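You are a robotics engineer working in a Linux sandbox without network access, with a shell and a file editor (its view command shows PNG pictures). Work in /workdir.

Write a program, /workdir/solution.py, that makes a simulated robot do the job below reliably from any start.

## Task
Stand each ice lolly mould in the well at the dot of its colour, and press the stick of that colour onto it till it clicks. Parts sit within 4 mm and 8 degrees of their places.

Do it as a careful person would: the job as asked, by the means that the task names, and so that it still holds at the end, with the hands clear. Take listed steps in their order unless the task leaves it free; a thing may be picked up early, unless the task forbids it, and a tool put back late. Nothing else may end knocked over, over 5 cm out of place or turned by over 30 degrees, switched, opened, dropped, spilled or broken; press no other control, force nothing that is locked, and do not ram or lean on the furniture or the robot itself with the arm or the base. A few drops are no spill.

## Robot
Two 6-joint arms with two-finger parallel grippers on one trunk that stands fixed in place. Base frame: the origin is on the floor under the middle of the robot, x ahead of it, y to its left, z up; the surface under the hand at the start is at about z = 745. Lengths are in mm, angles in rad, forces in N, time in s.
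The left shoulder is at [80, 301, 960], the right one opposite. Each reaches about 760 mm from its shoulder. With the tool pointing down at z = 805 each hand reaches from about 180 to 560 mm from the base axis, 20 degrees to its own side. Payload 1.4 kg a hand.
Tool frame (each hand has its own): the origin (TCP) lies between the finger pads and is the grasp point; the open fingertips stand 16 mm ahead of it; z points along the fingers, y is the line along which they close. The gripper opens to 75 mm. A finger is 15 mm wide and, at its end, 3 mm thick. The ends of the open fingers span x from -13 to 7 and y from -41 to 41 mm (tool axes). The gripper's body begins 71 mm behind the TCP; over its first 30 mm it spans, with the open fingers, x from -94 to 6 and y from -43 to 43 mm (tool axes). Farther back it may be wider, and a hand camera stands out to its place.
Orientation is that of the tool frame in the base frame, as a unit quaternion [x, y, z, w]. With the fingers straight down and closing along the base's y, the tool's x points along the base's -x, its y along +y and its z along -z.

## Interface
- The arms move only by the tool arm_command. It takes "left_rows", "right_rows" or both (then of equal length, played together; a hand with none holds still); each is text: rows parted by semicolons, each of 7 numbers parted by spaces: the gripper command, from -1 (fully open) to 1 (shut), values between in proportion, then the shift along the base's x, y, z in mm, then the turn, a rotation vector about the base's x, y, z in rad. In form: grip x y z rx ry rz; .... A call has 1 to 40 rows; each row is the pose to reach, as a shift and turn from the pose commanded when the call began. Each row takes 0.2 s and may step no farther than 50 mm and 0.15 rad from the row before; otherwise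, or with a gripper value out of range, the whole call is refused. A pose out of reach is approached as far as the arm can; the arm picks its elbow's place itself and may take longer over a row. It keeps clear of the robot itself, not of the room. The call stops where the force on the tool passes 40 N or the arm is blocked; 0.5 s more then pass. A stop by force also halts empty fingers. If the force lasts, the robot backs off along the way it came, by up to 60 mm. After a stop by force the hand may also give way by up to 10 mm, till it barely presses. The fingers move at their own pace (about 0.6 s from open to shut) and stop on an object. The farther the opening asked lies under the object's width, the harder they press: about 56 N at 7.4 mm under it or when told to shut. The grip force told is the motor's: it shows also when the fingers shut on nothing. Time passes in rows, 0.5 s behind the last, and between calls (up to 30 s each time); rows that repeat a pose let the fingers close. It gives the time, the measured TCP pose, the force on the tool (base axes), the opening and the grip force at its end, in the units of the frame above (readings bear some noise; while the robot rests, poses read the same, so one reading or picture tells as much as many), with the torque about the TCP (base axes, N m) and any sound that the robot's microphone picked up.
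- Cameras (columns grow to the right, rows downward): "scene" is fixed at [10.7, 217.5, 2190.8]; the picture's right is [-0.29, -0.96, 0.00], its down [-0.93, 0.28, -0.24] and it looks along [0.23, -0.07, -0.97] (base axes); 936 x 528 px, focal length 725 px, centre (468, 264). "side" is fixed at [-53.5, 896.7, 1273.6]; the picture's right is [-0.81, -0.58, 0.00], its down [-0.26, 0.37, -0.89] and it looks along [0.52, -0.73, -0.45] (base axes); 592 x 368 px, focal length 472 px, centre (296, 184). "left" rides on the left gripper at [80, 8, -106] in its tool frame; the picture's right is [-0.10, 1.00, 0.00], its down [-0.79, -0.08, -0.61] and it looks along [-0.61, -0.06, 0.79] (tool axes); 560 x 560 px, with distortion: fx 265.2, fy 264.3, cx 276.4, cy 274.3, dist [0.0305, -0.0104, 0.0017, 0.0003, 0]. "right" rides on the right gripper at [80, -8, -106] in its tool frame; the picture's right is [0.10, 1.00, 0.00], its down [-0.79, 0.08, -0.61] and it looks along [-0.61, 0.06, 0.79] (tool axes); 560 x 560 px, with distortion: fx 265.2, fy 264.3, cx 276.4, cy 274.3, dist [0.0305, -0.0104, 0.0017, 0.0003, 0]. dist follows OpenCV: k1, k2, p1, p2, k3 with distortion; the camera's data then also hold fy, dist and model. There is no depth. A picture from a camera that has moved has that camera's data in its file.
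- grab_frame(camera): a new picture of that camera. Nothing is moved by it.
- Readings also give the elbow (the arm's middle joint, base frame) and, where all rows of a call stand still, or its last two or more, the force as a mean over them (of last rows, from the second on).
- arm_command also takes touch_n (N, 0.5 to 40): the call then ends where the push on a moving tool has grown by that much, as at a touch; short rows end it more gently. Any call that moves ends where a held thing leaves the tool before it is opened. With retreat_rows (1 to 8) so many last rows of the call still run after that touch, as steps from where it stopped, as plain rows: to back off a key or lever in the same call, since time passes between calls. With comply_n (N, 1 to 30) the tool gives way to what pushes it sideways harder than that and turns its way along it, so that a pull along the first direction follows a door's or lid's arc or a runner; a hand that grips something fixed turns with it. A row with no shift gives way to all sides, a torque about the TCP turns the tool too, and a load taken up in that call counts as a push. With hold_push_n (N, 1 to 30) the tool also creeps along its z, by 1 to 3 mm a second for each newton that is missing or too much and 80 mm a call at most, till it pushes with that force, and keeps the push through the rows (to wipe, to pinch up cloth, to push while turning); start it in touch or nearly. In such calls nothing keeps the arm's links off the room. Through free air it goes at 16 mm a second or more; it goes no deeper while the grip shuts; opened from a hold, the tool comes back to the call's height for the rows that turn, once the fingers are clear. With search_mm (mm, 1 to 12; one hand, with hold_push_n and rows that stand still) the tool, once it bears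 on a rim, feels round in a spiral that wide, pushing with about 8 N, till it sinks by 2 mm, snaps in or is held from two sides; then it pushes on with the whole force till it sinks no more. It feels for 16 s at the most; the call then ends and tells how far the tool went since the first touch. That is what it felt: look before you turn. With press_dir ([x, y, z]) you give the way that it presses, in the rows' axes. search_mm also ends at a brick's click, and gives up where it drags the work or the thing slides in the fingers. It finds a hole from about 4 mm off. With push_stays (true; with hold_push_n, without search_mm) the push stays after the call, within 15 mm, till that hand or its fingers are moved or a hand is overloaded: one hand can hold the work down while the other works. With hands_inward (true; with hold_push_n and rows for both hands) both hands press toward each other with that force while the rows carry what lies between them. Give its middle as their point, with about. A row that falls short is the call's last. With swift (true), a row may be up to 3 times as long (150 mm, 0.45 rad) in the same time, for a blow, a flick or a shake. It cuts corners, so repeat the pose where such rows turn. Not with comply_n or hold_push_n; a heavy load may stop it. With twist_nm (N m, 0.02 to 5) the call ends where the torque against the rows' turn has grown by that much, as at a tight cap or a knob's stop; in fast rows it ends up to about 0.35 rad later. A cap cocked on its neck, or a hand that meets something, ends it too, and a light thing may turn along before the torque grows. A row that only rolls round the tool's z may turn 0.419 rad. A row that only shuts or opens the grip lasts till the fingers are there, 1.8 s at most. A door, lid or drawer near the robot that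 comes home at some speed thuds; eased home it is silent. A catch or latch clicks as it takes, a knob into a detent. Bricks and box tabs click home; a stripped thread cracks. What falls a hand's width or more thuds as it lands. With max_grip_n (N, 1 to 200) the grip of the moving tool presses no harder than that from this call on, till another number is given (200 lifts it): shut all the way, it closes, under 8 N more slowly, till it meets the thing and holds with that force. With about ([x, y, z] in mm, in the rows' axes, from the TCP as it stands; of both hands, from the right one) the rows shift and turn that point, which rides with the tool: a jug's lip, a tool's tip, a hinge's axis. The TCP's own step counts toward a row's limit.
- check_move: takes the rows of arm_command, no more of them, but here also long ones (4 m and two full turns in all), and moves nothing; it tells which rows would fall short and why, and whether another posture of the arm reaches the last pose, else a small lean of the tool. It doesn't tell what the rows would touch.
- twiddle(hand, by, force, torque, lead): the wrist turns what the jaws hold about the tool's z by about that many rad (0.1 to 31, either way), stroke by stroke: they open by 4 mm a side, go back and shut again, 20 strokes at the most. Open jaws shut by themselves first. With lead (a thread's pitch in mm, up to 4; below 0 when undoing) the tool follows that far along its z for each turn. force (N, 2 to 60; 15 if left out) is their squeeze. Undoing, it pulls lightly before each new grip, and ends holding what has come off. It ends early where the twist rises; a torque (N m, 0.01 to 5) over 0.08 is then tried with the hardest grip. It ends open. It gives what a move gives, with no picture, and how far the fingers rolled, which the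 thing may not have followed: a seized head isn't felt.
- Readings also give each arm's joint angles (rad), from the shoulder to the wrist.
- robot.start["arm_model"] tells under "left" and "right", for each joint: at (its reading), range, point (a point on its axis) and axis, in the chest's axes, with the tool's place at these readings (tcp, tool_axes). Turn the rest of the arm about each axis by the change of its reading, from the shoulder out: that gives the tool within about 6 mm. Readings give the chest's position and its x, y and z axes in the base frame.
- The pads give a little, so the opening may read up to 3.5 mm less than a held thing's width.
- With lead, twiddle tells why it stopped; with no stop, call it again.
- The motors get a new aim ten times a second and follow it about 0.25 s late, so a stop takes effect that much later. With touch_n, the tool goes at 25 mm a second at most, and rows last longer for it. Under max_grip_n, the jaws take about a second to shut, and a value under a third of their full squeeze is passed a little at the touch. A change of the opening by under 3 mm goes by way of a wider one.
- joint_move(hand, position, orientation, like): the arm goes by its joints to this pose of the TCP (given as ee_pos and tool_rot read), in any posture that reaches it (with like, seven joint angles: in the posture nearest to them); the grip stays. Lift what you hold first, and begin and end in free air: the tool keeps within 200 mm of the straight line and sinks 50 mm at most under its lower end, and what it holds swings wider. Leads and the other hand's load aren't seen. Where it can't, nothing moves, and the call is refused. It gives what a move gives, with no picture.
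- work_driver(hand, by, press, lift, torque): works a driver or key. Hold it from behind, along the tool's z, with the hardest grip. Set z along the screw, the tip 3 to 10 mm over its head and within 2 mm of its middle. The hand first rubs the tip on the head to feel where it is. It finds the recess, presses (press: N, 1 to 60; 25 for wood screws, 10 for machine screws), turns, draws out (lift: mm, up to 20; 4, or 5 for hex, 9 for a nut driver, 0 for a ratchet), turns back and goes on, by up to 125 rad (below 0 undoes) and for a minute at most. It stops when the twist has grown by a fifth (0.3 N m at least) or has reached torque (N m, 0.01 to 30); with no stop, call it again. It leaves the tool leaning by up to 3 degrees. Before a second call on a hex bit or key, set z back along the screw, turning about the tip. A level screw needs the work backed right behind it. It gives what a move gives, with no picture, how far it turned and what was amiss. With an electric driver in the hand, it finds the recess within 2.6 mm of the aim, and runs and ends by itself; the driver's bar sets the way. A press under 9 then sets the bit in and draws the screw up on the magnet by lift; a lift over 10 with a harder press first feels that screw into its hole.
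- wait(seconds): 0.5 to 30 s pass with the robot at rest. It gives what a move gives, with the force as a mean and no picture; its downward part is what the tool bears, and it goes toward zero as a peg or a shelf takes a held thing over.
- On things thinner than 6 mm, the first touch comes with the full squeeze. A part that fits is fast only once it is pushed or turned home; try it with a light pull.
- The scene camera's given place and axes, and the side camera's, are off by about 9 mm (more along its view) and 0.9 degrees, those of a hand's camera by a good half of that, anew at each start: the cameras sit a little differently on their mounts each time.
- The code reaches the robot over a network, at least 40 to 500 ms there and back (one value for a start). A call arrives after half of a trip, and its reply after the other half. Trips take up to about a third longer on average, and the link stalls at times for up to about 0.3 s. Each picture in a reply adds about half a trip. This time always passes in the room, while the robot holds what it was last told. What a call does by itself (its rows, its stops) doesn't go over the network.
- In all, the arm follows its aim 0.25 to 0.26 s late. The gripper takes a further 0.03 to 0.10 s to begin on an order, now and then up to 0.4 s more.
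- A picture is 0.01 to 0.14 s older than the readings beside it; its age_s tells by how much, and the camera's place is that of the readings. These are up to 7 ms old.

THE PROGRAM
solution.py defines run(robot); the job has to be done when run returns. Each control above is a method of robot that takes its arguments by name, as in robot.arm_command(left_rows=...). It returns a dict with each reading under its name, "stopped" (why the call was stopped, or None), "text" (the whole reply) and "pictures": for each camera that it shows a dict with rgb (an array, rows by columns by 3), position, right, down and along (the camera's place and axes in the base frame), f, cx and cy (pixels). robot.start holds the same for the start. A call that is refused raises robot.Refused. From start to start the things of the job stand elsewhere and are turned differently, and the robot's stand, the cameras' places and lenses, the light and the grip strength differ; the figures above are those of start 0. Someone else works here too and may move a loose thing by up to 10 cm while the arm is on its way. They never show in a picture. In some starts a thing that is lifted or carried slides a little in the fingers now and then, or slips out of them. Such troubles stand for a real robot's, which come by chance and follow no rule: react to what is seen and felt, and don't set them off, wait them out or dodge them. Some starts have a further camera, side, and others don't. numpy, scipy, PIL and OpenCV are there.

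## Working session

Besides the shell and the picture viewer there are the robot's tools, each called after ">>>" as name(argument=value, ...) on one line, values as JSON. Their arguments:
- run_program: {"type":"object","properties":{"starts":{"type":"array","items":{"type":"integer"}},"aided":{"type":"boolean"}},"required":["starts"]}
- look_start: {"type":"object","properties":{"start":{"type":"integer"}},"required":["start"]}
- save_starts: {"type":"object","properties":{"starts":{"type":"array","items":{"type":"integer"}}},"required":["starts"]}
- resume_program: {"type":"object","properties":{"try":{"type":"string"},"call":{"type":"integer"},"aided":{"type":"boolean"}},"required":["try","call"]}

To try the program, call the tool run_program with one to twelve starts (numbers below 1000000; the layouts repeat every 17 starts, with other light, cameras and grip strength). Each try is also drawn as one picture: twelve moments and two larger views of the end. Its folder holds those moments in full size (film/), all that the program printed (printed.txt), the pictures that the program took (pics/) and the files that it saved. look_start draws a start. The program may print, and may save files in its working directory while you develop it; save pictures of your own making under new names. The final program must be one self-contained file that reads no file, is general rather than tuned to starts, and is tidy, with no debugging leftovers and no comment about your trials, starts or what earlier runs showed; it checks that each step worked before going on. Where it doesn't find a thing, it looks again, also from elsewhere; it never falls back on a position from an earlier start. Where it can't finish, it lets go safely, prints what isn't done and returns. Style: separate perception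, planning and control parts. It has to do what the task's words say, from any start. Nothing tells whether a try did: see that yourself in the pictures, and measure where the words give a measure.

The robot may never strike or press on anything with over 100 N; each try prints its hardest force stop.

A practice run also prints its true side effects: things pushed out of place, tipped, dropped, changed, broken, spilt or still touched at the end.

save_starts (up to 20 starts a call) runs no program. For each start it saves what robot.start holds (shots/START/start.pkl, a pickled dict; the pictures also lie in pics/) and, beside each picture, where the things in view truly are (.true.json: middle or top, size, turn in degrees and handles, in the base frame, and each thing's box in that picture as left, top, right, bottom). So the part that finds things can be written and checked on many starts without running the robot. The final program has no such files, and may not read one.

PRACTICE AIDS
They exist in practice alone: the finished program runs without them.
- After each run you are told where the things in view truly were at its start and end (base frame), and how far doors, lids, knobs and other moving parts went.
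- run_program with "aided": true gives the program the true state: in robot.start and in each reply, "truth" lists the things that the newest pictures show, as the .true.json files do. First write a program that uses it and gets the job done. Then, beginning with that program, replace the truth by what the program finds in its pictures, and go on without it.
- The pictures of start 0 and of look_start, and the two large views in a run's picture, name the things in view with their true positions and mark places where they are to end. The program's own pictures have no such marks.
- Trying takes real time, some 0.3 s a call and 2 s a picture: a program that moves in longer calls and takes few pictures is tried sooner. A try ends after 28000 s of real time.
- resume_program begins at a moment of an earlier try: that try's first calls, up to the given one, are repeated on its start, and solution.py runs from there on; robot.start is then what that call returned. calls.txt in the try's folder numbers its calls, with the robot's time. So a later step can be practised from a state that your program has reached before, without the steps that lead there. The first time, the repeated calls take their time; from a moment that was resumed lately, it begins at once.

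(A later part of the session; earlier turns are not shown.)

```bash
cd /workdir && cat src/a_geometry.py src/dims.py src/b_shapes.py
```

```text
"""Fills an ice lolly stand: each mould into its well, each stick pressed onto its mould.

Parts of the program: geometry, shapes, perception, planning, control, the job.
Lengths are in mm, angles in rad, poses are 4x4 matrices in the base frame.
"""
import itertools
from collections import namedtuple
from functools import cached_property, lru_cache

import cv2
import numpy as np
from scipy.linalg import block_diag
from scipy.sparse.csgraph import shortest_path
from scipy.spatial import ConvexHull
from scipy.spatial.transform import Rotation

# ======================================================================================
# Geometry: poses and the kinematics of the arms
# ======================================================================================

HANDS = ("left", "right")
SIDE = {"left": 1.0, "right": -1.0}
OTHER = {"left": "right", "right": "left"}
UP = np.array([0.0, 0.0, 1.0])
POINT_DOWN = np.diag([-1.0, 1.0, -1.0])
JOINT_AXES = (2, 1, 1, 1, 0, 2)
JOINT_LOW = np.array([-2.58, -1.535, -1.27, -3.106, -1.535, -2.059])
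JOINT_HIGH = np.array([2.58, 2.059, 1.483, -0.035, 1.535, 2.059])
UPPER_ARM, FOREARM = 264.0, float(np.hypot(245, 60))
rad = np.radians


def unit(v):
    return v / (np.linalg.norm(v, axis=-1, keepdims=True) + 1e-12)


def ramp(x, zero, one):
    return np.clip((x - zero) / (one - zero), 0, 1)


def pose(R=np.eye(3), p=(0, 0, 0)):
    R, p = np.asarray(R), np.asarray(p, float)
    T = np.zeros(np.broadcast_shapes(R.shape[:-2], p.shape[:-1]) + (4, 4))
    T[..., :3, :3], T[..., :3, 3], T[..., 3, 3] = R, p, 1
    return T


def shift(x=0.0, y=0.0, z=0.0):
    return pose(p=(x, y, z))


def turn(axis, angle):
    """Pose that turns about coordinate axis 0, 1 or 2; the angle may be an array."""
    angle = np.asarray(angle, float)
    T = np.zeros(angle.shape + (4, 4))
    i, j = (axis + 1) % 3, (axis + 2) % 3
    T[..., axis, axis] = T[..., 3, 3] = 1
    T[..., i, i] = T[..., j, j] = np.cos(angle)
    T[..., j, i] = np.sin(angle)
    T[..., i, j] = -T[..., j, i]
    return T


def inv(T):
    R = np.swapaxes(T[..., :3, :3], -1, -2)
    return pose(R, -(R @ T[..., :3, 3:])[..., 0])


def carry(T, points):
    """Points (n, 3) moved by a pose, or by each of an array of poses."""
    return points @ np.swapaxes(T[..., :3, :3], -1, -2) + T[..., None, :3, 3]


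def from_vector(v):
    """Pose from six numbers: a shift and a rotation vector."""
    return pose(cv2.Rodrigues(np.array(v[3:], float))[0], v[:3])


def to_vector(T):
    return np.concatenate([T[..., :3, 3], Rotation.from_matrix(T[..., :3, :3]).as_rotvec()], -1)


def adjoint(T):
    """Matrix that rewrites a small motion given in the frame T in T's parent frame."""
    R, A = T[:3, :3], np.zeros((6, 6))
    A[:3, :3] = A[3:, 3:] = R
    A[:3, 3:] = np.cross(T[:3, 3], R, axisb=0, axisc=0)
    return A


def apart(A, B):
    """Distance and angle between two poses."""
    v = to_vector(inv(A) @ B)
    return np.linalg.norm(v[..., :3], axis=-1), np.linalg.norm(v[..., 3:], axis=-1)


def lines_through(start, poses, spacing):
    """Poses about that many mm apart on the straight lines from a start through some poses."""
    steps = []
    for A, B in zip([start, *poses], poses):
        v = to_vector(inv(A) @ B)
        shares = np.linspace(0, 1, int(max(np.linalg.norm(v[:3]), 100 * np.linalg.norm(v[3:])) / spacing) + 2)[1:, None]
        steps.append(A @ pose(Rotation.from_rotvec(shares * v[3:]).as_matrix(), shares * v[:3]))
    return np.concatenate(steps)


def tool_pose(p, yaw=0.0, tilt=0.0):
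    """Tool at p that points down, leaning by tilt toward the direction yaw."""
    return pose(p=p) @ turn(2, yaw) @ turn(1, -np.asarray(tilt)) @ pose(POINT_DOWN)


def joints_from_reading(hand, q):
    s = SIDE[hand]
    return np.array([-s * q[0], q[1], q[3] - np.pi / 2, q[4] - np.pi / 2, s * (q[5] - np.pi / 2), s * q[6]])


def joints_to_reading(hand, a):
    s = SIDE[hand]
    return [-s * a[0], a[1], 0.0, a[2] + np.pi / 2, a[3] + np.pi / 2, s * a[4] + np.pi / 2, s * a[5]]


def link_frames(hand, a):
    """Frames of the six links and of the tool."""
    offsets = ((60, 300 * SIDE[hand], 960), (20, 0, 0), (0, 0, UPPER_ARM), (245, 0, 60), (0, 0, -74), (0, 0, -35.3))
    T, frames = np.eye(4), []
    for j, offset in enumerate(offsets):
        step = turn(JOINT_AXES[j], a[..., j])
        step[..., :3, 3] = offset
        T = T @ step
        frames.append(T)
    return frames + [T @ pose(POINT_DOWN, (-44, 0, -131))]


def forward(hand, a):
    return link_frames(hand, np.asarray(a, float))[-1]


def inverse(hand, T):
    """Joint angles for tool poses, and the room left to the arm's limits (below 0: out of reach)."""
    R = T[..., :3, :3]
    wrist = T[..., :3, 3] + R @ np.array([-44, 0, -166.3]) - np.array([60, 300 * SIDE[hand], 960])
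    yaw = np.arctan2(wrist[..., 1], wrist[..., 0])
    M = turn(2, -yaw)[..., :3, :3] @ R @ POINT_DOWN
    swing = -np.arcsin(np.clip(M[..., 1, 2], -1, 1))
    pitch = np.arctan2(M[..., 0, 2], M[..., 2, 2])
    roll = np.arctan2(M[..., 1, 0], M[..., 1, 1])
    x = np.hypot(wrist[..., 0], wrist[..., 1]) - 20 + 74 * np.sin(pitch)
    z = wrist[..., 2] + 74 * np.cos(pitch)
    span = np.hypot(x, z)
    bend = np.arccos(np.clip((span ** 2 - UPPER_ARM ** 2 - FOREARM ** 2) / (2 * UPPER_ARM * FOREARM), -1, 1))
    shoulder = np.arctan2(x, z) - np.arctan2(FOREARM * np.sin(bend), UPPER_ARM + FOREARM * np.cos(bend))
    elbow = bend - np.arctan2(245, 60)
    a = np.stack([yaw, shoulder, elbow, pitch - shoulder - elbow, swing, roll], -1)
    return a, joint_room(a) - np.maximum(span - UPPER_ARM - FOREARM, 0) / 100


def joint_room(a):
    return np.minimum(a - JOINT_LOW, JOINT_HIGH - a).min(-1)


def tool_jacobian(hand, a):
    """Small motion of the tool, in its own frame, for a turn of each joint."""
    frames = link_frames(hand, a)
    back = inv(frames[-1])
    return np.stack([adjoint(back @ F)[:, 3 + k] for F, k in zip(frames, JOINT_AXES)], 1)
MOULD = dict(x=27.0, y=41.0, r=7.6, height=72.0, foot_x=19.5, foot_y=33.5, foot_r=6.0, wall=2.4)
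STICK = dict(x=29.1, y=42.9, r=8.6, flange=2.75, plug_x=21.7, plug_y=34.8, plug_r=5.3, plug=6.0, chamfer=1.5,
             blade_x=3.6, blade_y=11.85, blade=54.6, point=3.9, point_y=7.7,
             grip_x=10.6, grip_y=23.5, neck_y=18.7, grip_r=2.4, grip=36.5, ear_r=4.2, ear_y=8.6, ear_z=34.5)
STAND = dict(x=248.0, y=83.7, r=17.3, base=5.6, floor=10.0, plate=10.0, height=36.0, pitch=46.1, well_x=31.5, well_y=45.6, well_r=11.8,
             wall=3.8, dot_y=-31.6, dot_r=6.6)
TRAY = dict(x=189.5, y=220.3, r=16.5, rim=9.0, flare=0.3)
RACK = dict(x=190.0, y=221.5, r=18.0, rim=10.0, flare=1.0, row=50.0, deck=46.0, front=76.0, back=76.0, height=60.0, hole_r=7.0)
LEAFLET = dict(x=420.0, y=149.0, height=265.0)
# ======================================================================================
# Shapes: the things of the job and the gripper, each a set of convex blocks
# ======================================================================================

COLOURS = ("red", "orange", "yellow", "green", "blue")
TABLE_Z = 745.0
#DIMS


def rounded(width, depth, radius, z, x=0.0, y=0.0, steps=4):
    """Outline of a rounded rectangle at height z, counter-clockwise."""
    arcs = []
    for k, (sx, sy) in enumerate(((1, 1), (-1, 1), (-1, -1), (1, -1))):
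        a = (k + np.linspace(0, 1, steps)) * np.pi / 2
        arcs.append(np.c_[x + sx * (width / 2 - radius) + radius * np.cos(a),
                          y + sy * (depth / 2 - radius) + radius * np.sin(a), np.full(steps, z)])
    return np.vstack(arcs)


def circle(radius, x, y, z):
    a = np.arange(16) * np.pi / 8
    return np.c_[x + radius * np.cos(a), y + radius * np.sin(a), np.full(16, z)]


def box(xs, ys, zs):
    return np.array(list(itertools.product(xs, ys, zs)), float)


def points_along(a, b, spacing):
    n = max(1, round(np.linalg.norm(b - a) / spacing))
    return a + (b - a) * ((np.arange(n) + 0.5) / n)[:, None]


class Block:
    """Convex hull of some corners, with its face planes and its edges."""

    def __init__(self, *corners):
        corners = np.vstack(corners)
        hull = ConvexHull(corners)
        self.corners, self.triangles = corners[hull.vertices], corners[hull.simplices]
        self.centre = (corners.min(0) + corners.max(0)) / 2
        self.radius = np.linalg.norm(corners - self.centre, axis=1).max()
        _, first, face = np.unique(hull.equations.round(4) + 0.0, axis=0, return_index=True, return_inverse=True)
        self.planes = hull.equations[first]
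        self.edges = []
        for i, (simplex, neighbours) in enumerate(zip(hull.simplices, hull.neighbors)):
            for k, j in enumerate(neighbours):
                if j > i and face[i] != face[j]:
                    a, b = corners[np.delete(simplex, k)]
                    self.edges.append((a, b, hull.equations[i, :3], hull.equations[j, :3]))


class Shape:
    """Blocks, with points on the edges that a picture can show.

    A block's outline counts where nothing of the same shape lies behind it. A loop is a line
    on a face that looks up: (corners, feature, +1 if the feature is inside else -1).
    """

    def __init__(self, blocks, feature, spacing, loops=(), outlined=None):
        self.blocks, self.feature, self.spacing = blocks, feature, spacing
        self.corners = np.vstack([b.corners for b in blocks])
        self.low, self.high = self.corners.min(0), self.corners.max(0)
        self.centre = (self.low + self.high) / 2
        self.radius = np.linalg.norm(self.corners - self.centre, axis=1).max()
        rows, features = [], []
        for block in blocks if outlined is None else outlined:
            index = blocks.index(block) if block in blocks else len(blocks)
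            for a, b, n1, n2 in block.edges:
                for p in points_along(a, b, spacing):
                    rows.append([*p, *unit(b - a), *n1, *n2, *unit(n1 + n2), index])
                    features.append(feature)
        for corners, loop_feature, sense in loops:
            for a, b in zip(corners, np.roll(corners, -1, 0)):
                along = unit(b - a)
                for p in points_along(a, b, spacing):
                    rows.append([*p, *along, *UP, *UP, *(sense * np.cross(along, UP)), -1])
                    features.append(loop_feature)
        rows = np.array(rows).reshape(-1, 16)
        self.points, self.tangents, self.face1, self.face2, self.outward = np.split(rows[:, :15], 5, 1)
        self.owner, self.features = rows[:, 15].astype(int), np.array(features)

    def exact_distance(self, points):
        points = points.astype(np.float32)
        return np.min([(b.planes[:, :3].astype(np.float32) @ points.T + b.planes[:, 3:].astype(np.float32)).max(0) for b in self.blocks], 0)

    @cached_property
    def field(self):
        """A grid of distances to the surface, with its first corner and its cell size."""
        cell = max(1.0, float(np.prod(self.high - self.low + 30) / 1e6) ** (1 / 3))
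        axes = [np.arange(a - 15, b + 15 + cell, cell) for a, b in zip(self.low, self.high)]
        layers = np.stack(np.meshgrid(*axes, indexing="ij", copy=False), -1, dtype=np.float32)
        grid = np.array([self.exact_distance(layer.reshape(-1, 3)) for layer in layers]).reshape(layers.shape[:3])
        return grid, layers[0, 0, 0].copy(), cell

    def distance(self, points):
        grid, corner, cell = self.field
        index, beyond = 0, 0
        for axis, size in enumerate(grid.shape):
            place = (points[..., axis] - corner[axis]) / cell
            inside = np.clip(place, 0, size - 1)
            index, beyond = index * size + (inside + 0.5).astype(np.int32), beyond + (place - inside) ** 2
        near = grid.ravel()[index]
        return np.where(beyond > 0, np.sqrt(near ** 2 + cell ** 2 * beyond), near)

    @cached_property
    def cloud(self):
        """Points all over the surface, about as far apart as the edge points are."""
        points = []
        for block in self.blocks:
            for a, b, c in block.triangles:
                n = int(max(np.linalg.norm(u - v) for u, v in ((a, b), (b, c), (c, a))) / self.spacing * 2) + 1
                i, j = np.triu_indices(n + 1)
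                points.append(a + np.outer(i / n, b - a) + np.outer(1 - j / n, c - a))
        points = np.vstack([self.corners, *points])
        points = points[self.exact_distance(points) > -0.2]
        return points[np.sort(np.unique(np.rint(points / max(self.spacing, 3.0)), axis=0, return_index=True)[1])].astype(np.float32)


def make_mould(d):
    blocks = [Block(rounded(d["foot_x"], d["foot_y"], d["foot_r"], 0), rounded(d["x"], d["y"], d["r"], d["height"]))]
    mouth = rounded(d["x"] - 2 * d["wall"], d["y"] - 2 * d["wall"], d["r"] - d["wall"], d["height"])
    return Shape(blocks, "own", 2.0, [(mouth, "light", -1)])


def make_stick(d):
    """The origin is the middle of the flange's underside; z runs toward the handle."""
    ball = np.array([v for v in itertools.product((-1, 0, 1), repeat=3) if 0 < np.abs(v).sum() < 3], float)
    blocks = [
        Block(rounded(d["x"], d["y"], d["r"], 0), rounded(d["x"], d["y"], d["r"], d["flange"])),
        Block(rounded(d["plug_x"], d["plug_y"], d["plug_r"], 0),
              rounded(d["plug_x"], d["plug_y"], d["plug_r"], d["chamfer"] - d["plug"]),
              rounded(d["plug_x"] - 2 * d["chamfer"], d["plug_y"] - 2 * d["chamfer"], d["plug_r"] - d["chamfer"], -d["plug"])),
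        Block(rounded(d["blade_x"], d["blade_y"], 1.2, -d["plug"], steps=3),
              rounded(d["blade_x"], d["blade_y"], 1.2, d["point"] - d["blade"], steps=3),
              rounded(d["blade_x"] - 1, d["point_y"], 0.7, -d["blade"], steps=3)),
        Block(rounded(d["grip_x"], d["neck_y"], d["grip_r"], d["flange"], steps=3),
              rounded(d["grip_x"], d["grip_y"], d["grip_r"], d["grip"] - 2, steps=3),
              rounded(d["grip_x"] - 3, d["grip_y"] - 3, d["grip_r"] - 1.5, d["grip"], steps=3))]
    blocks += [Block(unit(ball) * d["ear_r"] + (0, s * d["ear_y"], d["ear_z"])) for s in (-1, 1)]
    return Shape(blocks, "own", 2.0)


def make_stand(d):
    blocks = [Block(rounded(d["x"], d["y"], d["r"], d["base"]), rounded(d["x"], d["y"], d["r"], d["plate"]))]
    loops = []
    for k in range(5):
        x = (k - 2) * d["pitch"]
        top = rounded(d["well_x"], d["well_y"], d["well_r"], d["height"], x)
        blocks.append(Block(rounded(d["well_x"], d["well_y"], d["well_r"], d["plate"], x), top))
        mouth = rounded(d["well_x"] - 2 * d["wall"], d["well_y"] - 2 * d["wall"], d["well_r"] - d["wall"], d["height"], x)
        loops += [(top, "light", 1), (mouth, "light", -1), (circle(d["dot_r"], x, d["dot_y"], d["plate"] + 0.3), "pale", -1)]
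    return Shape(blocks, "pale", 4.0, loops, outlined=blocks[:1])


def tray_blocks(d):
    """The hull of a tray, and the blocks of its floor and rim."""
    def outline(inset, z, steps=4):
        return rounded(d["x"] - 2 * inset, d["y"] - 2 * inset, d["r"] - inset, z, steps=steps)

    blocks = [Block(outline(5, 0), outline(5, 4))]
    rim = outline(3, 0, 3)
    for a, b in zip(rim, np.roll(rim, -1, 0)):
        across = 1.5 * np.cross(unit(b - a), UP)
        blocks.append(Block([p + s * across + z * UP for p in (a, b) for s in (-1, 1) for z in (3, d["rim"])]))
    return Block(outline(0, d["rim"]), outline(d["flare"], 1)), blocks


def make_tray(d):
    hull, blocks = tray_blocks(d)
    return Shape(blocks, "teal", 6.0, outlined=[hull])


def make_rack(d):
    """A tray with two bridges, whose holes hold sticks upright."""
    hull, blocks = tray_blocks(d)
    loops = []
    for y, half, holes in ((-d["row"], d["front"], (-50, 0, 50)), (d["row"], d["back"], (-25, 25))):
        ys = (y - d["deck"] / 2, y + d["deck"] / 2)
        blocks.append(Block(box((-half, half), ys, (d["height"] - 3, d["height"]))))
        blocks += [Block(box((s * half, s * (half - 3)), ys, (4, d["height"] - 3))) for s in (-1, 1)]
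        loops.append((box((-half, half), ys, [d["height"]])[[0, 2, 3, 1]], "light", 1))
        loops += [(circle(d["hole_r"], x, y, d["height"]), "light", -1) for x in holes]
    return Shape(blocks, "pale", 5.0, loops, outlined=[hull])


def make_leaflet(d):
    """A board that leans back on a prop; the origin is under its lower edge."""
    half = d["x"] / 2
    board = np.array([(-half, 0, 2), (half, 0, 2), (half, d["y"], d["height"]), (-half, d["y"], d["height"])])
    return Shape([Block(board, box((-half, half), (0, d["y"]), [0]))], "pale", 10.0, [(board, "pale", 1)], outlined=[])


MOULD_SHAPE, STICK_SHAPE, STAND_SHAPE = make_mould(MOULD), make_stick(STICK), make_stand(STAND)
TRAY_SHAPE, RACK_SHAPE, LEAFLET_SHAPE = make_tray(TRAY), make_rack(RACK), make_leaflet(LEAFLET)

# Sections through a finger: height along the tool's z, least x, greatest x, thickness.
FINGER = ((16, -5.8, 4.2, 3.3), (10, -11.5, 5.4, 3.5), (0, -20, 5.3, 5.4), (-12, -27.6, 5.4, 7.4), (-24, -35, 6.5, 11.2),
          (-34, -44.3, 6.5, 15.5), (-52, -94, 7, 23), (-64, -94, 7, 25))
OPEN = 75.0
MOUNTS = {"left": from_vector([79.5, 7.7, -105.3, -0.4968, -0.5475, 1.6022]),
          "right": from_vector([79.6, -7.85, -106.0, -0.5334, -0.4838, 1.4150])}


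def finger_blocks(sign, gap=0.0):
    sections = [box((back, front), sign * (gap / 2 + np.array([0.6, thick])), [z]) for z, back, front, thick in FINGER]
    return [Block(a, b) for a, b in zip(sections, sections[1:])]


def rod(a, b, radius):
    axis = unit(np.subtract(b, a))
    u = unit(np.cross(axis, (0.3, 0.9, 0.1)))
    ring = circle(radius, 0, 0, 0)[::2, :2] @ np.array([u, np.cross(axis, u)])
    return Block(ring + a, ring + b)


def solid(spacing, *blocks):
    return Shape(list(blocks), "dark", spacing, outlined=[])


def make_open_fingers():
    fingers = [finger_blocks(sign, OPEN) for sign in (-1, 1)]
    return Shape(fingers[0] + fingers[1], "dark", 2.0, outlined=fingers[0][:5] + fingers[1][:5])


OPEN_FINGERS = make_open_fingers()
TIP_SHAPES = {sign: solid(3.0, *finger_blocks(sign)[:3]) for sign in (-1, 1)}
ROOT_SHAPES = {sign: solid(9.0, *finger_blocks(sign)[3:]) for sign in (-1, 1)}
PALM_SHAPE = solid(14.0, Block(box((-94, 8), (-50, 50), (-84, -58))), rod((-44, 0, -84), (-44, 0, -195), 32))
CAMERA_SHAPES = {h: solid(10.0, Block(carry(MOUNTS[h], box((-14, 14), (-14, 14), (-28, 2)))), rod((-20, 0, -125), (85, 8 * SIDE[h], -118), 9))
                 for h in HANDS}
LINK_SHAPES = {h: {1: solid(30.0, rod((0, 0, -45), (0, 0, UPPER_ARM + 45), 56)),
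                   2: solid(25.0, rod((-35, 0, 45), (280, 0, 60), 52)),
                   3: solid(20.0, Block(box((-42, 42), (-42, 42), (-40, 35))), rod((-45, 0, -74), (85, 0, -74), 36))}
               for h in HANDS}
SHELF_SHAPE = solid(40.0, Block(box((0, 160), (-450, 450), (700, 870))))
UNSEEN_SHAPE = solid(40.0, Block(box((170, 860), (-750, 750), (700, 860))), Block(box((620, 860), (-750, 750), (700, 1020))))
WALL_X = 860.0


def gripper_bodies(hand, T, gap, margin=0.0):
    """The gripper's bodies (shape, pose, margin); the margin is least at the fingertips."""
    bodies = [(PALM_SHAPE, T, margin + 4), (CAMERA_SHAPES[hand], T, margin + 4)]
    for sign in (-1, 1):
        finger = T @ pose(p=np.multiply.outer(gap, (0, sign / 2, 0)))
        bodies += [(TIP_SHAPES[sign], finger, margin), (ROOT_SHAPES[sign], finger, margin + 2)]
    return bodies


def link_bodies(hand, joints, margin=0.0):
    frames = link_frames(hand, joints)
    return [(shape, frames[k], margin + 8) for k, shape in LINK_SHAPES[hand].items()]
```

```bash
cd /workdir && cat src/c_vision.py src/d_belief.py
```

```text
# ======================================================================================
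# Perception: pictures, and fitting shapes to them
# ======================================================================================

HUE_RANGES = {"red": (-22, -12, 12, 17), "orange": (13, 18, 31, 37), "yellow": (35, 40, 60, 70),
              "green": (62, 75, 135, 150), "teal": (150, 160, 185, 193), "blue": (188, 196, 230, 245)}


class View:
    """A picture, freed of distortion, with maps that tell how much each pixel shows a feature."""

    def __init__(self, camera, picture):
        self.camera, self.rgb = camera, picture["rgb"]
        self.focal = np.array([picture["f"], picture.get("fy", picture["f"])])
        self.middle = np.array([picture["cx"], picture["cy"]]) - 0.5
        if "dist" in picture:
            K = np.array([[self.focal[0], 0, self.middle[0]], [0, self.focal[1], self.middle[1]], [0, 0, 1]])
            maps = cv2.initUndistortRectifyMap(K, np.array(picture["dist"], float), None, K, self.rgb.shape[1::-1], cv2.CV_32FC1)
            self.rgb = cv2.remap(self.rgb, *maps, cv2.INTER_CUBIC, borderMode=cv2.BORDER_REPLICATE)
        axes = np.stack([picture["right"], picture["down"], picture["along"]], 1)
        self.pose = pose(Rotation.from_matrix(axes).as_matrix(), picture["position"])
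        self.size = np.array(self.rgb.shape[1::-1])
        self.robot = []
        self.maps = {}

    def project(self, points):
        """Pixels and depths of base frame points."""
        X = (points - self.pose[:3, 3]) @ self.pose[:3, :3]
        return X[..., :2] / np.maximum(X[..., 2:], 1) * self.focal + self.middle, X[..., 2]

    def shows(self, points, border=3):
        pixels, depth = self.project(points)
        return (depth > 20) & (pixels >= border).all(-1) & (pixels <= self.size - 1 - border).all(-1)

    def rays(self, pixels):
        flat = (np.asarray(pixels, float) - self.middle) / self.focal
        return np.concatenate([flat, np.ones_like(flat[..., :1])], -1) @ self.pose[:3, :3].T

    def at_height(self, pixels, z):
        rays = self.rays(pixels)
        return self.pose[:3, 3] + rays * (z - self.pose[2, 3]) / np.minimum(rays[..., 2:], -1e-3)

    def scale(self, point):
        """Pixels for each mm at that point."""
        return self.focal[0] / max(self.project(point)[1], 30)

    @cached_property
    def masked(self):
        return footprint(self, self.robot) > 0

    @cached_property
    def smooth(self):
        return cv2.GaussianBlur(self.rgb.astype(np.float32), (0, 0), 0.6)

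    @cached_property
    def hsv(self):
        hue, saturation, value = cv2.split(cv2.cvtColor(self.smooth, cv2.COLOR_RGB2HSV))
        return (hue + 60) % 360 - 60, saturation, value

    @cached_property
    def wood(self):
        """The table's hue, and for each pixel the saturation that the table has at its brightness."""
        hue, saturation, value = (c[::3, ::3].ravel() for c in self.hsv)
        wooden = (hue > 24) & (hue < 42) & (saturation > 0.25) & (saturation < 0.8) & (value > 60)
        level, tint = 1.0, 32.0
        usual = lambda v: np.interp(v, (0, 60, 110, 160, 210, 255), (0.9, 0.82, 0.7, 0.55, 0.43, 0.32))
        if wooden.mean() > 0.04:
            tint = float(np.median(hue[wooden]))
            level = float(np.clip(np.median(saturation[wooden] / usual(value[wooden])), 0.75, 1.3))
        table = np.minimum(level * usual(np.arange(256)), 0.88).astype(np.float32)
        return tint, table[self.hsv[2].astype(np.uint8)]

    def feature(self, name):
        if name not in self.maps:
            self.maps[name] = self.compute(name).astype(np.float32)
        return self.maps[name]

    def compute(self, name):
        hue, saturation, value = self.hsv
        if name == "light":
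            return 2.0 * np.log(self.smooth @ np.float32([0.3, 0.5, 0.2]) + 30)
        if name == "dark":
            return ramp(value, 150, 40) * ramp(saturation * value, 55, 25)
        tint, wood = self.wood
        if name == "pale":
            return ramp(saturation / wood, 0.95, 0.4) * ramp(value, 35, 70)
        a, b, c, d = HUE_RANGES[name]
        if name in ("orange", "yellow"):
            off = hue - tint + 32
            beyond = (saturation - wood) / (1 - wood)
            lean = np.clip((32 - off) / 16 if name == "orange" else (off - 36) / 14, -0.3, 0.5)
            return ramp(off, a, b) * ramp(off, d, c) * ramp(beyond + lean, 0.25, 0.7) * ramp(value, 25, 50)
        strong = ramp(saturation, 0.35, 0.55) if name == "red" else ramp(saturation, 0.2, 0.4)
        return ramp(hue, a, b) * ramp(hue, d, c) * strong * ramp(saturation * value, 10, 24)


def sample(image, pixels):
    pixels = pixels.astype(np.float32)
    return cv2.remap(image, pixels[..., 0], pixels[..., 1], cv2.INTER_LINEAR, borderMode=cv2.BORDER_REPLICATE)


def crossings(shape, eye, points, grow=0.0):
    """Where the ray from the eye (0) through each point (1) enters each block; inf if it misses."""
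    entry = np.full((len(points), len(shape.blocks)), np.inf)
    rays = points - eye
    ways = unit(rays)
    for k, block in enumerate(shape.blocks):
        to_block = block.centre - eye
        near = np.flatnonzero(to_block @ to_block - (ways @ to_block) ** 2 < (block.radius + 2 * abs(grow)) ** 2)
        if len(near):
            speed = rays[near] @ block.planes[:, :3].T
            t = (grow - block.planes[:, :3] @ eye - block.planes[:, 3]) / np.where(np.abs(speed) < 1e-9, 1e-9, speed)
            first, last = np.where(speed < 0, t, -np.inf).max(1), np.where(speed < 0, np.inf, t).min(1)
            entry[near, k] = np.where((first < last) & (last > 0), first, np.inf)
    return entry


def hidden(view, points, bodies):
    return blocked(view.pose[:3, 3], points, [*bodies, *view.robot])


def blocked(eye, points, bodies):
    """Which points lie behind one of the bodies (shape, pose, margin)."""
    covered = np.zeros(len(points), bool)
    ways = unit(points - eye)
    for shape, T, margin in bodies:
        to_body = T[:3, :3] @ shape.centre + T[:3, 3] - eye
        near = ~covered & (to_body @ to_body - (ways @ to_body) ** 2 < (shape.radius + 2 * margin) ** 2)
        if near.any():
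            back = inv(T)
            local_eye, local = carry(back, eye[None])[0], carry(back, points[near])
            reach = 1 - (3 * margin + 1) / np.linalg.norm(local - local_eye, axis=1)
            covered[near] = crossings(shape, local_eye, local, margin).min(1) < reach
    return covered


class Edges:
    """The edge points of a shape that a view should show, and the edges found near them."""

    CHOICES = 3

    def __init__(self, view, shape, T, colour, bodies):
        self.view = view
        eye = carry(inv(T), view.pose[None, :3, 3])[0]
        sight = unit(eye - shape.points)
        facing1, facing2 = (sight * shape.face1).sum(1), (sight * shape.face2).sum(1)
        keep = np.where(shape.owner < 0, facing1 > 0.15, facing1 * facing2 < 0)
        keep &= view.shows(carry(T, shape.points)) & (np.abs((sight * shape.tangents).sum(1)) < 0.97)
        index = np.flatnonzero(keep)
        owner = shape.owner[index]
        outside = shape.points[index] + np.where(owner < 0, 0, 0.4)[:, None] * shape.outward[index]
        entry = crossings(shape, eye, outside, -0.05)
        entry[owner[:, None] == np.arange(len(shape.blocks))] = np.inf
        index = index[entry.min(1) > np.where(owner < 0, 0.998, 1e9)]
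        index = index[~hidden(view, carry(T, shape.points[index]), bodies)]
        self.index, self.points = index, shape.points[index]
        self.features = np.where(shape.features[index] == "own", colour or "", shape.features[index])
        pixels = view.project(carry(T, self.points))[0]
        along = view.project(carry(T, self.points + 0.1 * shape.tangents[index]))[0] - pixels
        out = view.project(carry(T, self.points + 0.1 * shape.outward[index]))[0] - pixels
        normals = unit(along[:, ::-1] * (1, -1))
        self.normals = normals * np.where((normals * out).sum(1) < 0, -1, 1)[:, None]
        self.pixels = pixels

    def search(self, reach):
        """Finds for each point the strongest drops of its feature along the outward normal."""
        n = len(self.points)
        steps = np.arange(-reach - 1.5, reach + 1.6, 0.5)
        lines = self.pixels[:, None] + steps[:, None] * self.normals[:, None]
        profile = np.zeros((n, len(steps)), np.float32)
        for name in np.unique(self.features):
            rows = self.features == name
            profile[rows] = sample(self.view.feature(name), lines[rows])
        drop = profile[:, :-4] - profile[:, 4:]
        peak = np.where((drop[:, 1:-1] >= drop[:, :-2]) & (drop[:, 1:-1] > drop[:, 2:]), drop[:, 1:-1], 0)
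        best = np.argsort(-peak, 1)[:, :self.CHOICES]
        rows = np.arange(n)[:, None]
        before, at, after = (drop[rows, best + k] for k in range(3))
        self.offsets = steps[best + 3] + 0.25 * (before - after) / np.minimum(before - 2 * at + after, -1e-6)
        self.strength = ramp(peak[rows, best], 0.08, 0.35)
        self.offsets[self.strength == 0] = 0

    def sharpen(self):
        """Moves each edge found to where the colour itself is halfway between its two sides."""
        steps = np.arange(-3, 3.1, 0.5)
        lines = self.pixels[:, None, None] + (self.offsets[..., None] + steps)[..., None] * self.normals[:, None, None]
        colour = sample(self.view.smooth, lines.reshape(len(lines), -1, 2)).reshape(len(lines), -1, len(steps), 3)
        contrast = colour[:, :, 2] - colour[:, :, -3]
        slope = ((colour[:, :, :-2] - colour[:, :, 2:]) * unit(contrast)[:, :, None]).sum(-1)
        weight = np.maximum(slope - 0.4 * slope.max(-1, keepdims=True), 0) * np.exp(-(steps[1:-1] / 2.5) ** 2)
        self.offsets = self.offsets + (weight * steps[1:-1]).sum(-1) / (weight.sum(-1) + 1e-6)

    def equations(self, T, tolerance):
        """Slopes by a small motion of the shape, misses in pixels, and weights."""
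        view = self.view
        relative = inv(view.pose) @ T
        X = carry(relative, self.points)
        flat = X[:, :2] / X[:, 2:]
        moved = ((flat * view.focal + view.middle - self.pixels) * self.normals).sum(1)
        misses = self.offsets - moved[:, None]
        weights = self.strength / (1 + (misses / tolerance) ** 2) ** 2
        rows, choice = np.arange(len(X)), weights.argmax(1)
        pull = self.normals * view.focal / X[:, 2:]
        slope = np.c_[pull, -(pull * flat).sum(1)] @ relative[:3, :3]
        return np.c_[slope, np.cross(self.points, slope)], misses[rows, choice], weights[rows, choice]


class Fit:
    """A shape's pose drawn onto the edges in some views, starting from T and held by a prior.

    Blur and glare make a thing look a little thicker or thinner, so each kind of edge may swell.
    """

    SWELL = 0.35

    def __init__(self, views, shape, T, covariance, colour=None, bodies=(), reaches=(10, 5, 3), prior=None):
        self.pose, self.support, self.count = T, 0.0, 0
        self.information, self.pull = np.zeros((6, 6)), np.zeros(6)
        prior, stiffness = T if prior is None else prior, np.linalg.inv(covariance)
        for reach in reaches:
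            self.edges = [e for e in (Edges(v, shape, self.pose, colour, bodies) for v in views) if len(e.points) > 3]
            if not self.edges:
                return
            for edges in self.edges:
                edges.search(reach)
                if reach <= 3:
                    edges.sharpen()
            shading = np.concatenate([e.features == "light" for e in self.edges])
            for tolerance in (reach, 0.7 * reach, 0.5 * reach, 0.4 * reach):
                J, miss, weight = (np.concatenate(x) for x in zip(*(e.equations(self.pose, tolerance) for e in self.edges)))
                weight = weight / (max(1.0, 0.25 * reach) ** 2 * (0.5 + weight.sum() / 150))
                J = np.c_[J, shading, ~shading]
                H, g = J.T @ (J * weight[:, None]), J.T @ (miss * weight)
                swell = H[:6, 6:] / (np.diag(H)[6:] + self.SWELL ** -2)
                self.information, self.pull = H[:6, :6] - swell @ H[6:, :6], g[:6] - swell @ g[6:]
                step = np.linalg.solve(self.information + stiffness, self.pull + stiffness @ to_vector(inv(self.pose) @ prior))
                self.pose = self.pose @ from_vector(step)
                self.pull = self.pull - self.information @ step
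        weights = np.concatenate([e.equations(self.pose, 2.5)[2] for e in self.edges])
        self.support, self.count = float(weights.mean()), len(weights)
        self.covariance = np.linalg.inv(self.information + stiffness)


def spread(mm, degrees):
    """Covariance of a pose from its deviations; each may be one number or three."""
    return np.diag(np.concatenate([np.broadcast_to(mm, 3), rad(np.broadcast_to(degrees, 3))]) ** 2.0)


def paint(canvas, outlines):
    """Fills the convex hull of each set of pixels."""
    for pixels in outlines:
        hull = cv2.convexHull(np.clip(pixels * 16, -1e6, 1e6).astype(np.int32))
        cv2.fillConvexPoly(canvas, hull, 1, cv2.LINE_8, 4)
    return canvas


def footprint(view, bodies):
    """Mask of the pixels that the bodies cover."""
    canvas = np.zeros(view.size[::-1], np.uint8)
    for shape, T, _ in bodies:
        seen = (view.project(carry(T, block.corners)) for block in shape.blocks)
        paint(canvas, [pixels for pixels, depth in seen if depth.min() > 10])
    return canvas


class Overlap:
    """How well a shape at a pose covers the pixels of its colour; areas are in square mm."""

    def __init__(self, view, shape, T, colour, bodies, twins):
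        centre = carry(T, shape.centre[None])[0]
        middle, depth = view.project(centre)
        self.hit = self.miss = self.stray = 0.0
        if depth < 40:
            return
        cell = max(1.0, 1.5 * view.scale(centre))
        corners = view.project(carry(T, shape.corners))[0]
        low = np.maximum(corners.min(0) - 14 * cell, 0)
        high = np.minimum(corners.max(0) + 14 * cell, view.size - 1)
        if (high - low < 2 * cell).any():
            return
        grid = np.stack(np.meshgrid(*(np.arange(a, b, cell) for a, b in zip(low, high))), -1)
        coloured = sample(view.feature(colour), grid)
        canvas = np.zeros(coloured.shape, np.uint8)
        paint(canvas, [(view.project(carry(T, b.corners))[0] - low) / cell for b in shape.blocks])
        eye = view.pose[:3, 3]
        rays = view.rays(grid[canvas > 0])
        local = carry(inv(T), np.vstack([eye, eye + rays]))
        entry = crossings(shape, local[0], local[1:]).min(1)
        on = np.isfinite(entry)
        visible = ~hidden(view, eye + rays[on] * entry[on, None], bodies)
        inside = coloured[canvas > 0][on]
        near = cv2.dilate(canvas, np.ones((3, 3), np.uint8)) > 0
        for twin, twin_pose, _ in twins:
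            other = paint(np.zeros_like(canvas), [(view.project(carry(twin_pose, b.corners))[0] - low) / cell for b in twin.blocks])
            near |= cv2.dilate(other, np.ones((5, 5), np.uint8)) > 0
        area = (cell / view.scale(centre)) ** 2
        self.hit = area * float((inside * np.where(visible, 1, 0.6)).sum())
        self.miss = area * float(ramp(inside[visible], 0.6, 0).sum())
        self.stray = area * float(ramp(coloured[~near], 0.4, 1).sum())

    @property
    def filled(self):
        return self.hit / (self.hit + self.miss + 1)

    @property
    def share(self):
        return self.hit / (self.hit + self.miss + self.stray + 1)


def patches(view, colour, excluded):
    """Middles of the patches of a colour, largest first, as pixels."""
    mask = ((view.feature(colour) > 0.5) & (excluded == 0)).astype(np.uint8)
    _, _, stats, middles = cv2.connectedComponentsWithStats(cv2.morphologyEx(mask, cv2.MORPH_CLOSE, np.ones((3, 3), np.uint8)))
    found = []
    for area, middle in zip(stats[1:, cv2.CC_STAT_AREA], middles[1:]):
        point = view.at_height(middle, TABLE_Z + 25)
        if 130 < point[0] < 900 and abs(point[1]) < 900 and area / view.scale(point) ** 2 > 35:
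            found.append((area / view.scale(point) ** 2, middle))
    return [middle for _, middle in sorted(found, key=lambda f: -f[0])]


def match_outlines(view, shape, rests, pixel, weights, count):
    """The best poses for a shape near a pixel, out of resting poses that may slide sideways."""
    heights = carry(rests, shape.centre[None])[:, 0, 2]
    anchors = np.array([view.at_height(pixel, z) for z in heights])
    poses = rests.copy()
    poses[:, :2, 3] += anchors[:, :2] - carry(rests, shape.centre[None])[:, 0, :2]
    cell = max(1.0, 2.0 * view.scale(anchors[0]))
    blocks = [(view.project(carry(poses, b.corners))[0] - pixel) / cell for b in shape.blocks if b.radius > 7]
    half = int(min(max(np.abs(b).max() for b in blocks) + 1, 60))
    slide = int(42 * view.scale(anchors[0]) / cell)
    steps = np.arange(-half - slide, half + slide + 1) * cell
    grid = (np.stack(np.meshgrid(steps, steps), -1) + pixel).astype(np.float32)
    field = cv2.remap(weights, grid[..., 0], grid[..., 1], cv2.INTER_LINEAR, borderValue=-0.2)
    scores = []
    for k in range(len(poses)):
        template = paint(np.zeros((2 * half + 1,) * 2, np.float32), [b[k] + half for b in blocks])
        _, score, _, place = cv2.minMaxLoc(cv2.matchTemplate(field, template, cv2.TM_CCORR))
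        poses[k, :3, 3] += view.at_height(pixel + (np.array(place) - slide) * cell, heights[k]) - anchors[k]
        scores.append(score)
    chosen = []
    for k in np.argsort(scores)[::-1]:
        if all(abs(poses[k, :3, 2] @ T[:3, 2]) < 0.93 or poses[k, :3, 2] @ T[:3, 2] < 0 or abs(poses[k, :3, 0] @ T[:3, 0]) < 0.85 for T in chosen):
            chosen.append(poses[k])
            if len(chosen) == count:
                break
    return chosen


def resting_poses(shape, attitudes):
    """Poses at the origin for each (tilt, roll, height of the lowest point) and every 15 degrees of yaw."""
    poses = []
    for tilt, roll, lowest in attitudes:
        T = turn(1, rad(tilt)) @ turn(2, rad(roll))
        T[2, 3] = TABLE_Z + lowest - carry(T, shape.corners)[:, 2].min()
        poses.append(turn(2, rad(np.arange(0, 360 if tilt % 180 else 180, 15))) @ T)
    return np.concatenate(poses)


def rate_poses(view, feature, inside, outside, poses):
    """For each pose, how much better the inside points show a feature than the outside points."""
    image = cv2.blur(np.where(view.masked, np.float32(0.4), view.feature(feature)), (3, 3))
    scores = []
    for some in np.array_split(poses, len(poses) // 4000 + 1):
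        pixels = view.project(carry(some, np.vstack([inside, outside])))[0].astype(np.float32)
        values = cv2.remap(image, pixels[..., 0], pixels[..., 1], cv2.INTER_LINEAR, borderValue=0.4)
        scores.append(values[:, :len(inside)].mean(1) - values[:, len(inside):].sum(1) / max(1, len(outside)))
    return np.concatenate(scores)


def best_apart(poses, scores, count, mm, angle):
    """The best-scoring poses that differ from each other."""
    chosen = []
    for k in np.argsort(-scores)[:400]:
        if all(d > mm or a > angle for d, a in (apart(T, poses[k]) for T in chosen)):
            chosen.append(poses[k])
            if len(chosen) == count:
                break
    return chosen
# ======================================================================================
# Perception: one Kalman filter for the arms' errors, the cameras and the things
# ======================================================================================


class Belief:
    """The joint covariance of the errors of all frames."""

    def __init__(self):
        self.frames, self.P = [], np.zeros((0, 0))

    def add(self, frame, covariance):
        self.frames.append(frame)
        self.P = block_diag(self.P, covariance)
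        return slice(len(self.P) - len(covariance), len(self.P))

    def fuse(self, slopes, information, pull):
        """Takes in a measurement of slopes @ errors, given as information matrix and vector."""
        shared = self.P @ slopes.T
        gain = shared @ np.linalg.inv(np.eye(len(pull)) + information @ slopes @ shared)
        self.P -= gain @ information @ shared.T
        self.P = (self.P + self.P.T) / 2
        correction = gain @ pull
        for frame in self.frames:
            frame.correct(correction[frame.slot])


class Frame:
    """A pose that is known only roughly, in the base frame or in a parent frame."""

    def __init__(self, belief, local, covariance, parent=None):
        self.belief, self.local, self.parent = belief, local, parent
        self.slot = belief.add(self, covariance)

    @property
    def pose(self):
        return self.parent.pose @ self.local if self.parent else self.local

    def slopes(self):
        """The error of the pose, in its own frame, for each error in the belief."""
        J = adjoint(inv(self.local)) @ self.parent.slopes() if self.parent else np.zeros((6, len(self.belief.P)))
        J[:, self.slot] += np.eye(6)
        return J

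    def slopes_from(self, other):
        return self.slopes() - adjoint(inv(self.pose) @ other.pose) @ other.slopes()

    def covariance_from(self, other):
        J = self.slopes_from(other)
        return J @ self.belief.P @ J.T

    def correct(self, change):
        self.local = self.local @ from_vector(change)

    def loosen(self, covariance):
        self.belief.P[self.slot, self.slot] += covariance

    def reset(self, local, covariance, parent=None):
        """Forgets what was known of this frame."""
        self.local, self.parent = local, parent
        self.belief.P[self.slot] = self.belief.P[:, self.slot] = 0
        self.loosen(covariance)

    def attach(self, parent):
        """Gives the frame another parent, or none, and keeps it where it is."""
        J = self.slopes_from(parent) if parent else self.slopes()
        self.local, self.parent = inv(parent.pose) @ self.pose if parent else self.pose, parent
        P = self.belief.P
        P[self.slot] = J @ P
        P[:, self.slot] = P @ J.T


class Tool(Frame):
    """A hand's true pose: each joint is off its reading by a lasting offset and some passing play."""

    OFFSET = np.array([0.03, 0.03, 0.03, 0.04, 0.03, 0.03])
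    PLAY = np.array([0.0012, 0.001, 0.001, 0.002, 0.002, 0.002])

    def __init__(self, belief, hand):
        self.belief, self.hand, self.parent = belief, hand, None
        self.errors, self.reading, self.gap = np.zeros(12), np.zeros(6), OPEN
        self.slot = belief.add(self, np.diag(np.concatenate([self.OFFSET, self.PLAY]) ** 2))

    @property
    def offsets(self):
        return self.errors[:6] + self.errors[6:]

    @property
    def joints(self):
        return self.reading + self.offsets

    @property
    def pose(self):
        return forward(self.hand, self.joints)

    def slopes(self):
        J = np.zeros((6, len(self.belief.P)))
        J[:, self.slot] = np.tile(tool_jacobian(self.hand, self.joints), 2)
        return J

    def correct(self, change):
        self.errors += change

    def read(self, reading, gap):
        """Takes in new readings; the farther a joint has turned, the less of its play is kept."""
        turned = np.abs(reading - self.reading)
        keep = np.concatenate([np.ones(6), np.exp(-turned / 0.1)])
        self.reading, self.gap, self.errors = reading, gap, self.errors * keep
        self.belief.P[self.slot] *= keep[:, None]
        self.belief.P[:, self.slot] *= keep
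        self.loosen(np.diag(np.concatenate([0.0005 ** 2 * turned, self.PLAY ** 2 * (1.01 - keep[6:] ** 2)])))


class Thing(Frame):
    """Something on the table. It is found once it has a pose, and sure while the pictures agree with it."""

    def __init__(self, belief, kind, colour=None):
        super().__init__(belief, np.eye(4), spread(1, 1))
        self.kind, self.colour, self.shape = kind, colour, SHAPES[kind]
        self.found = self.sure = False

    def __str__(self):
        return f"{self.colour} {self.kind}" if self.colour else self.kind

    @property
    def centre(self):
        return carry(self.pose, self.shape.centre[None])[0]
```

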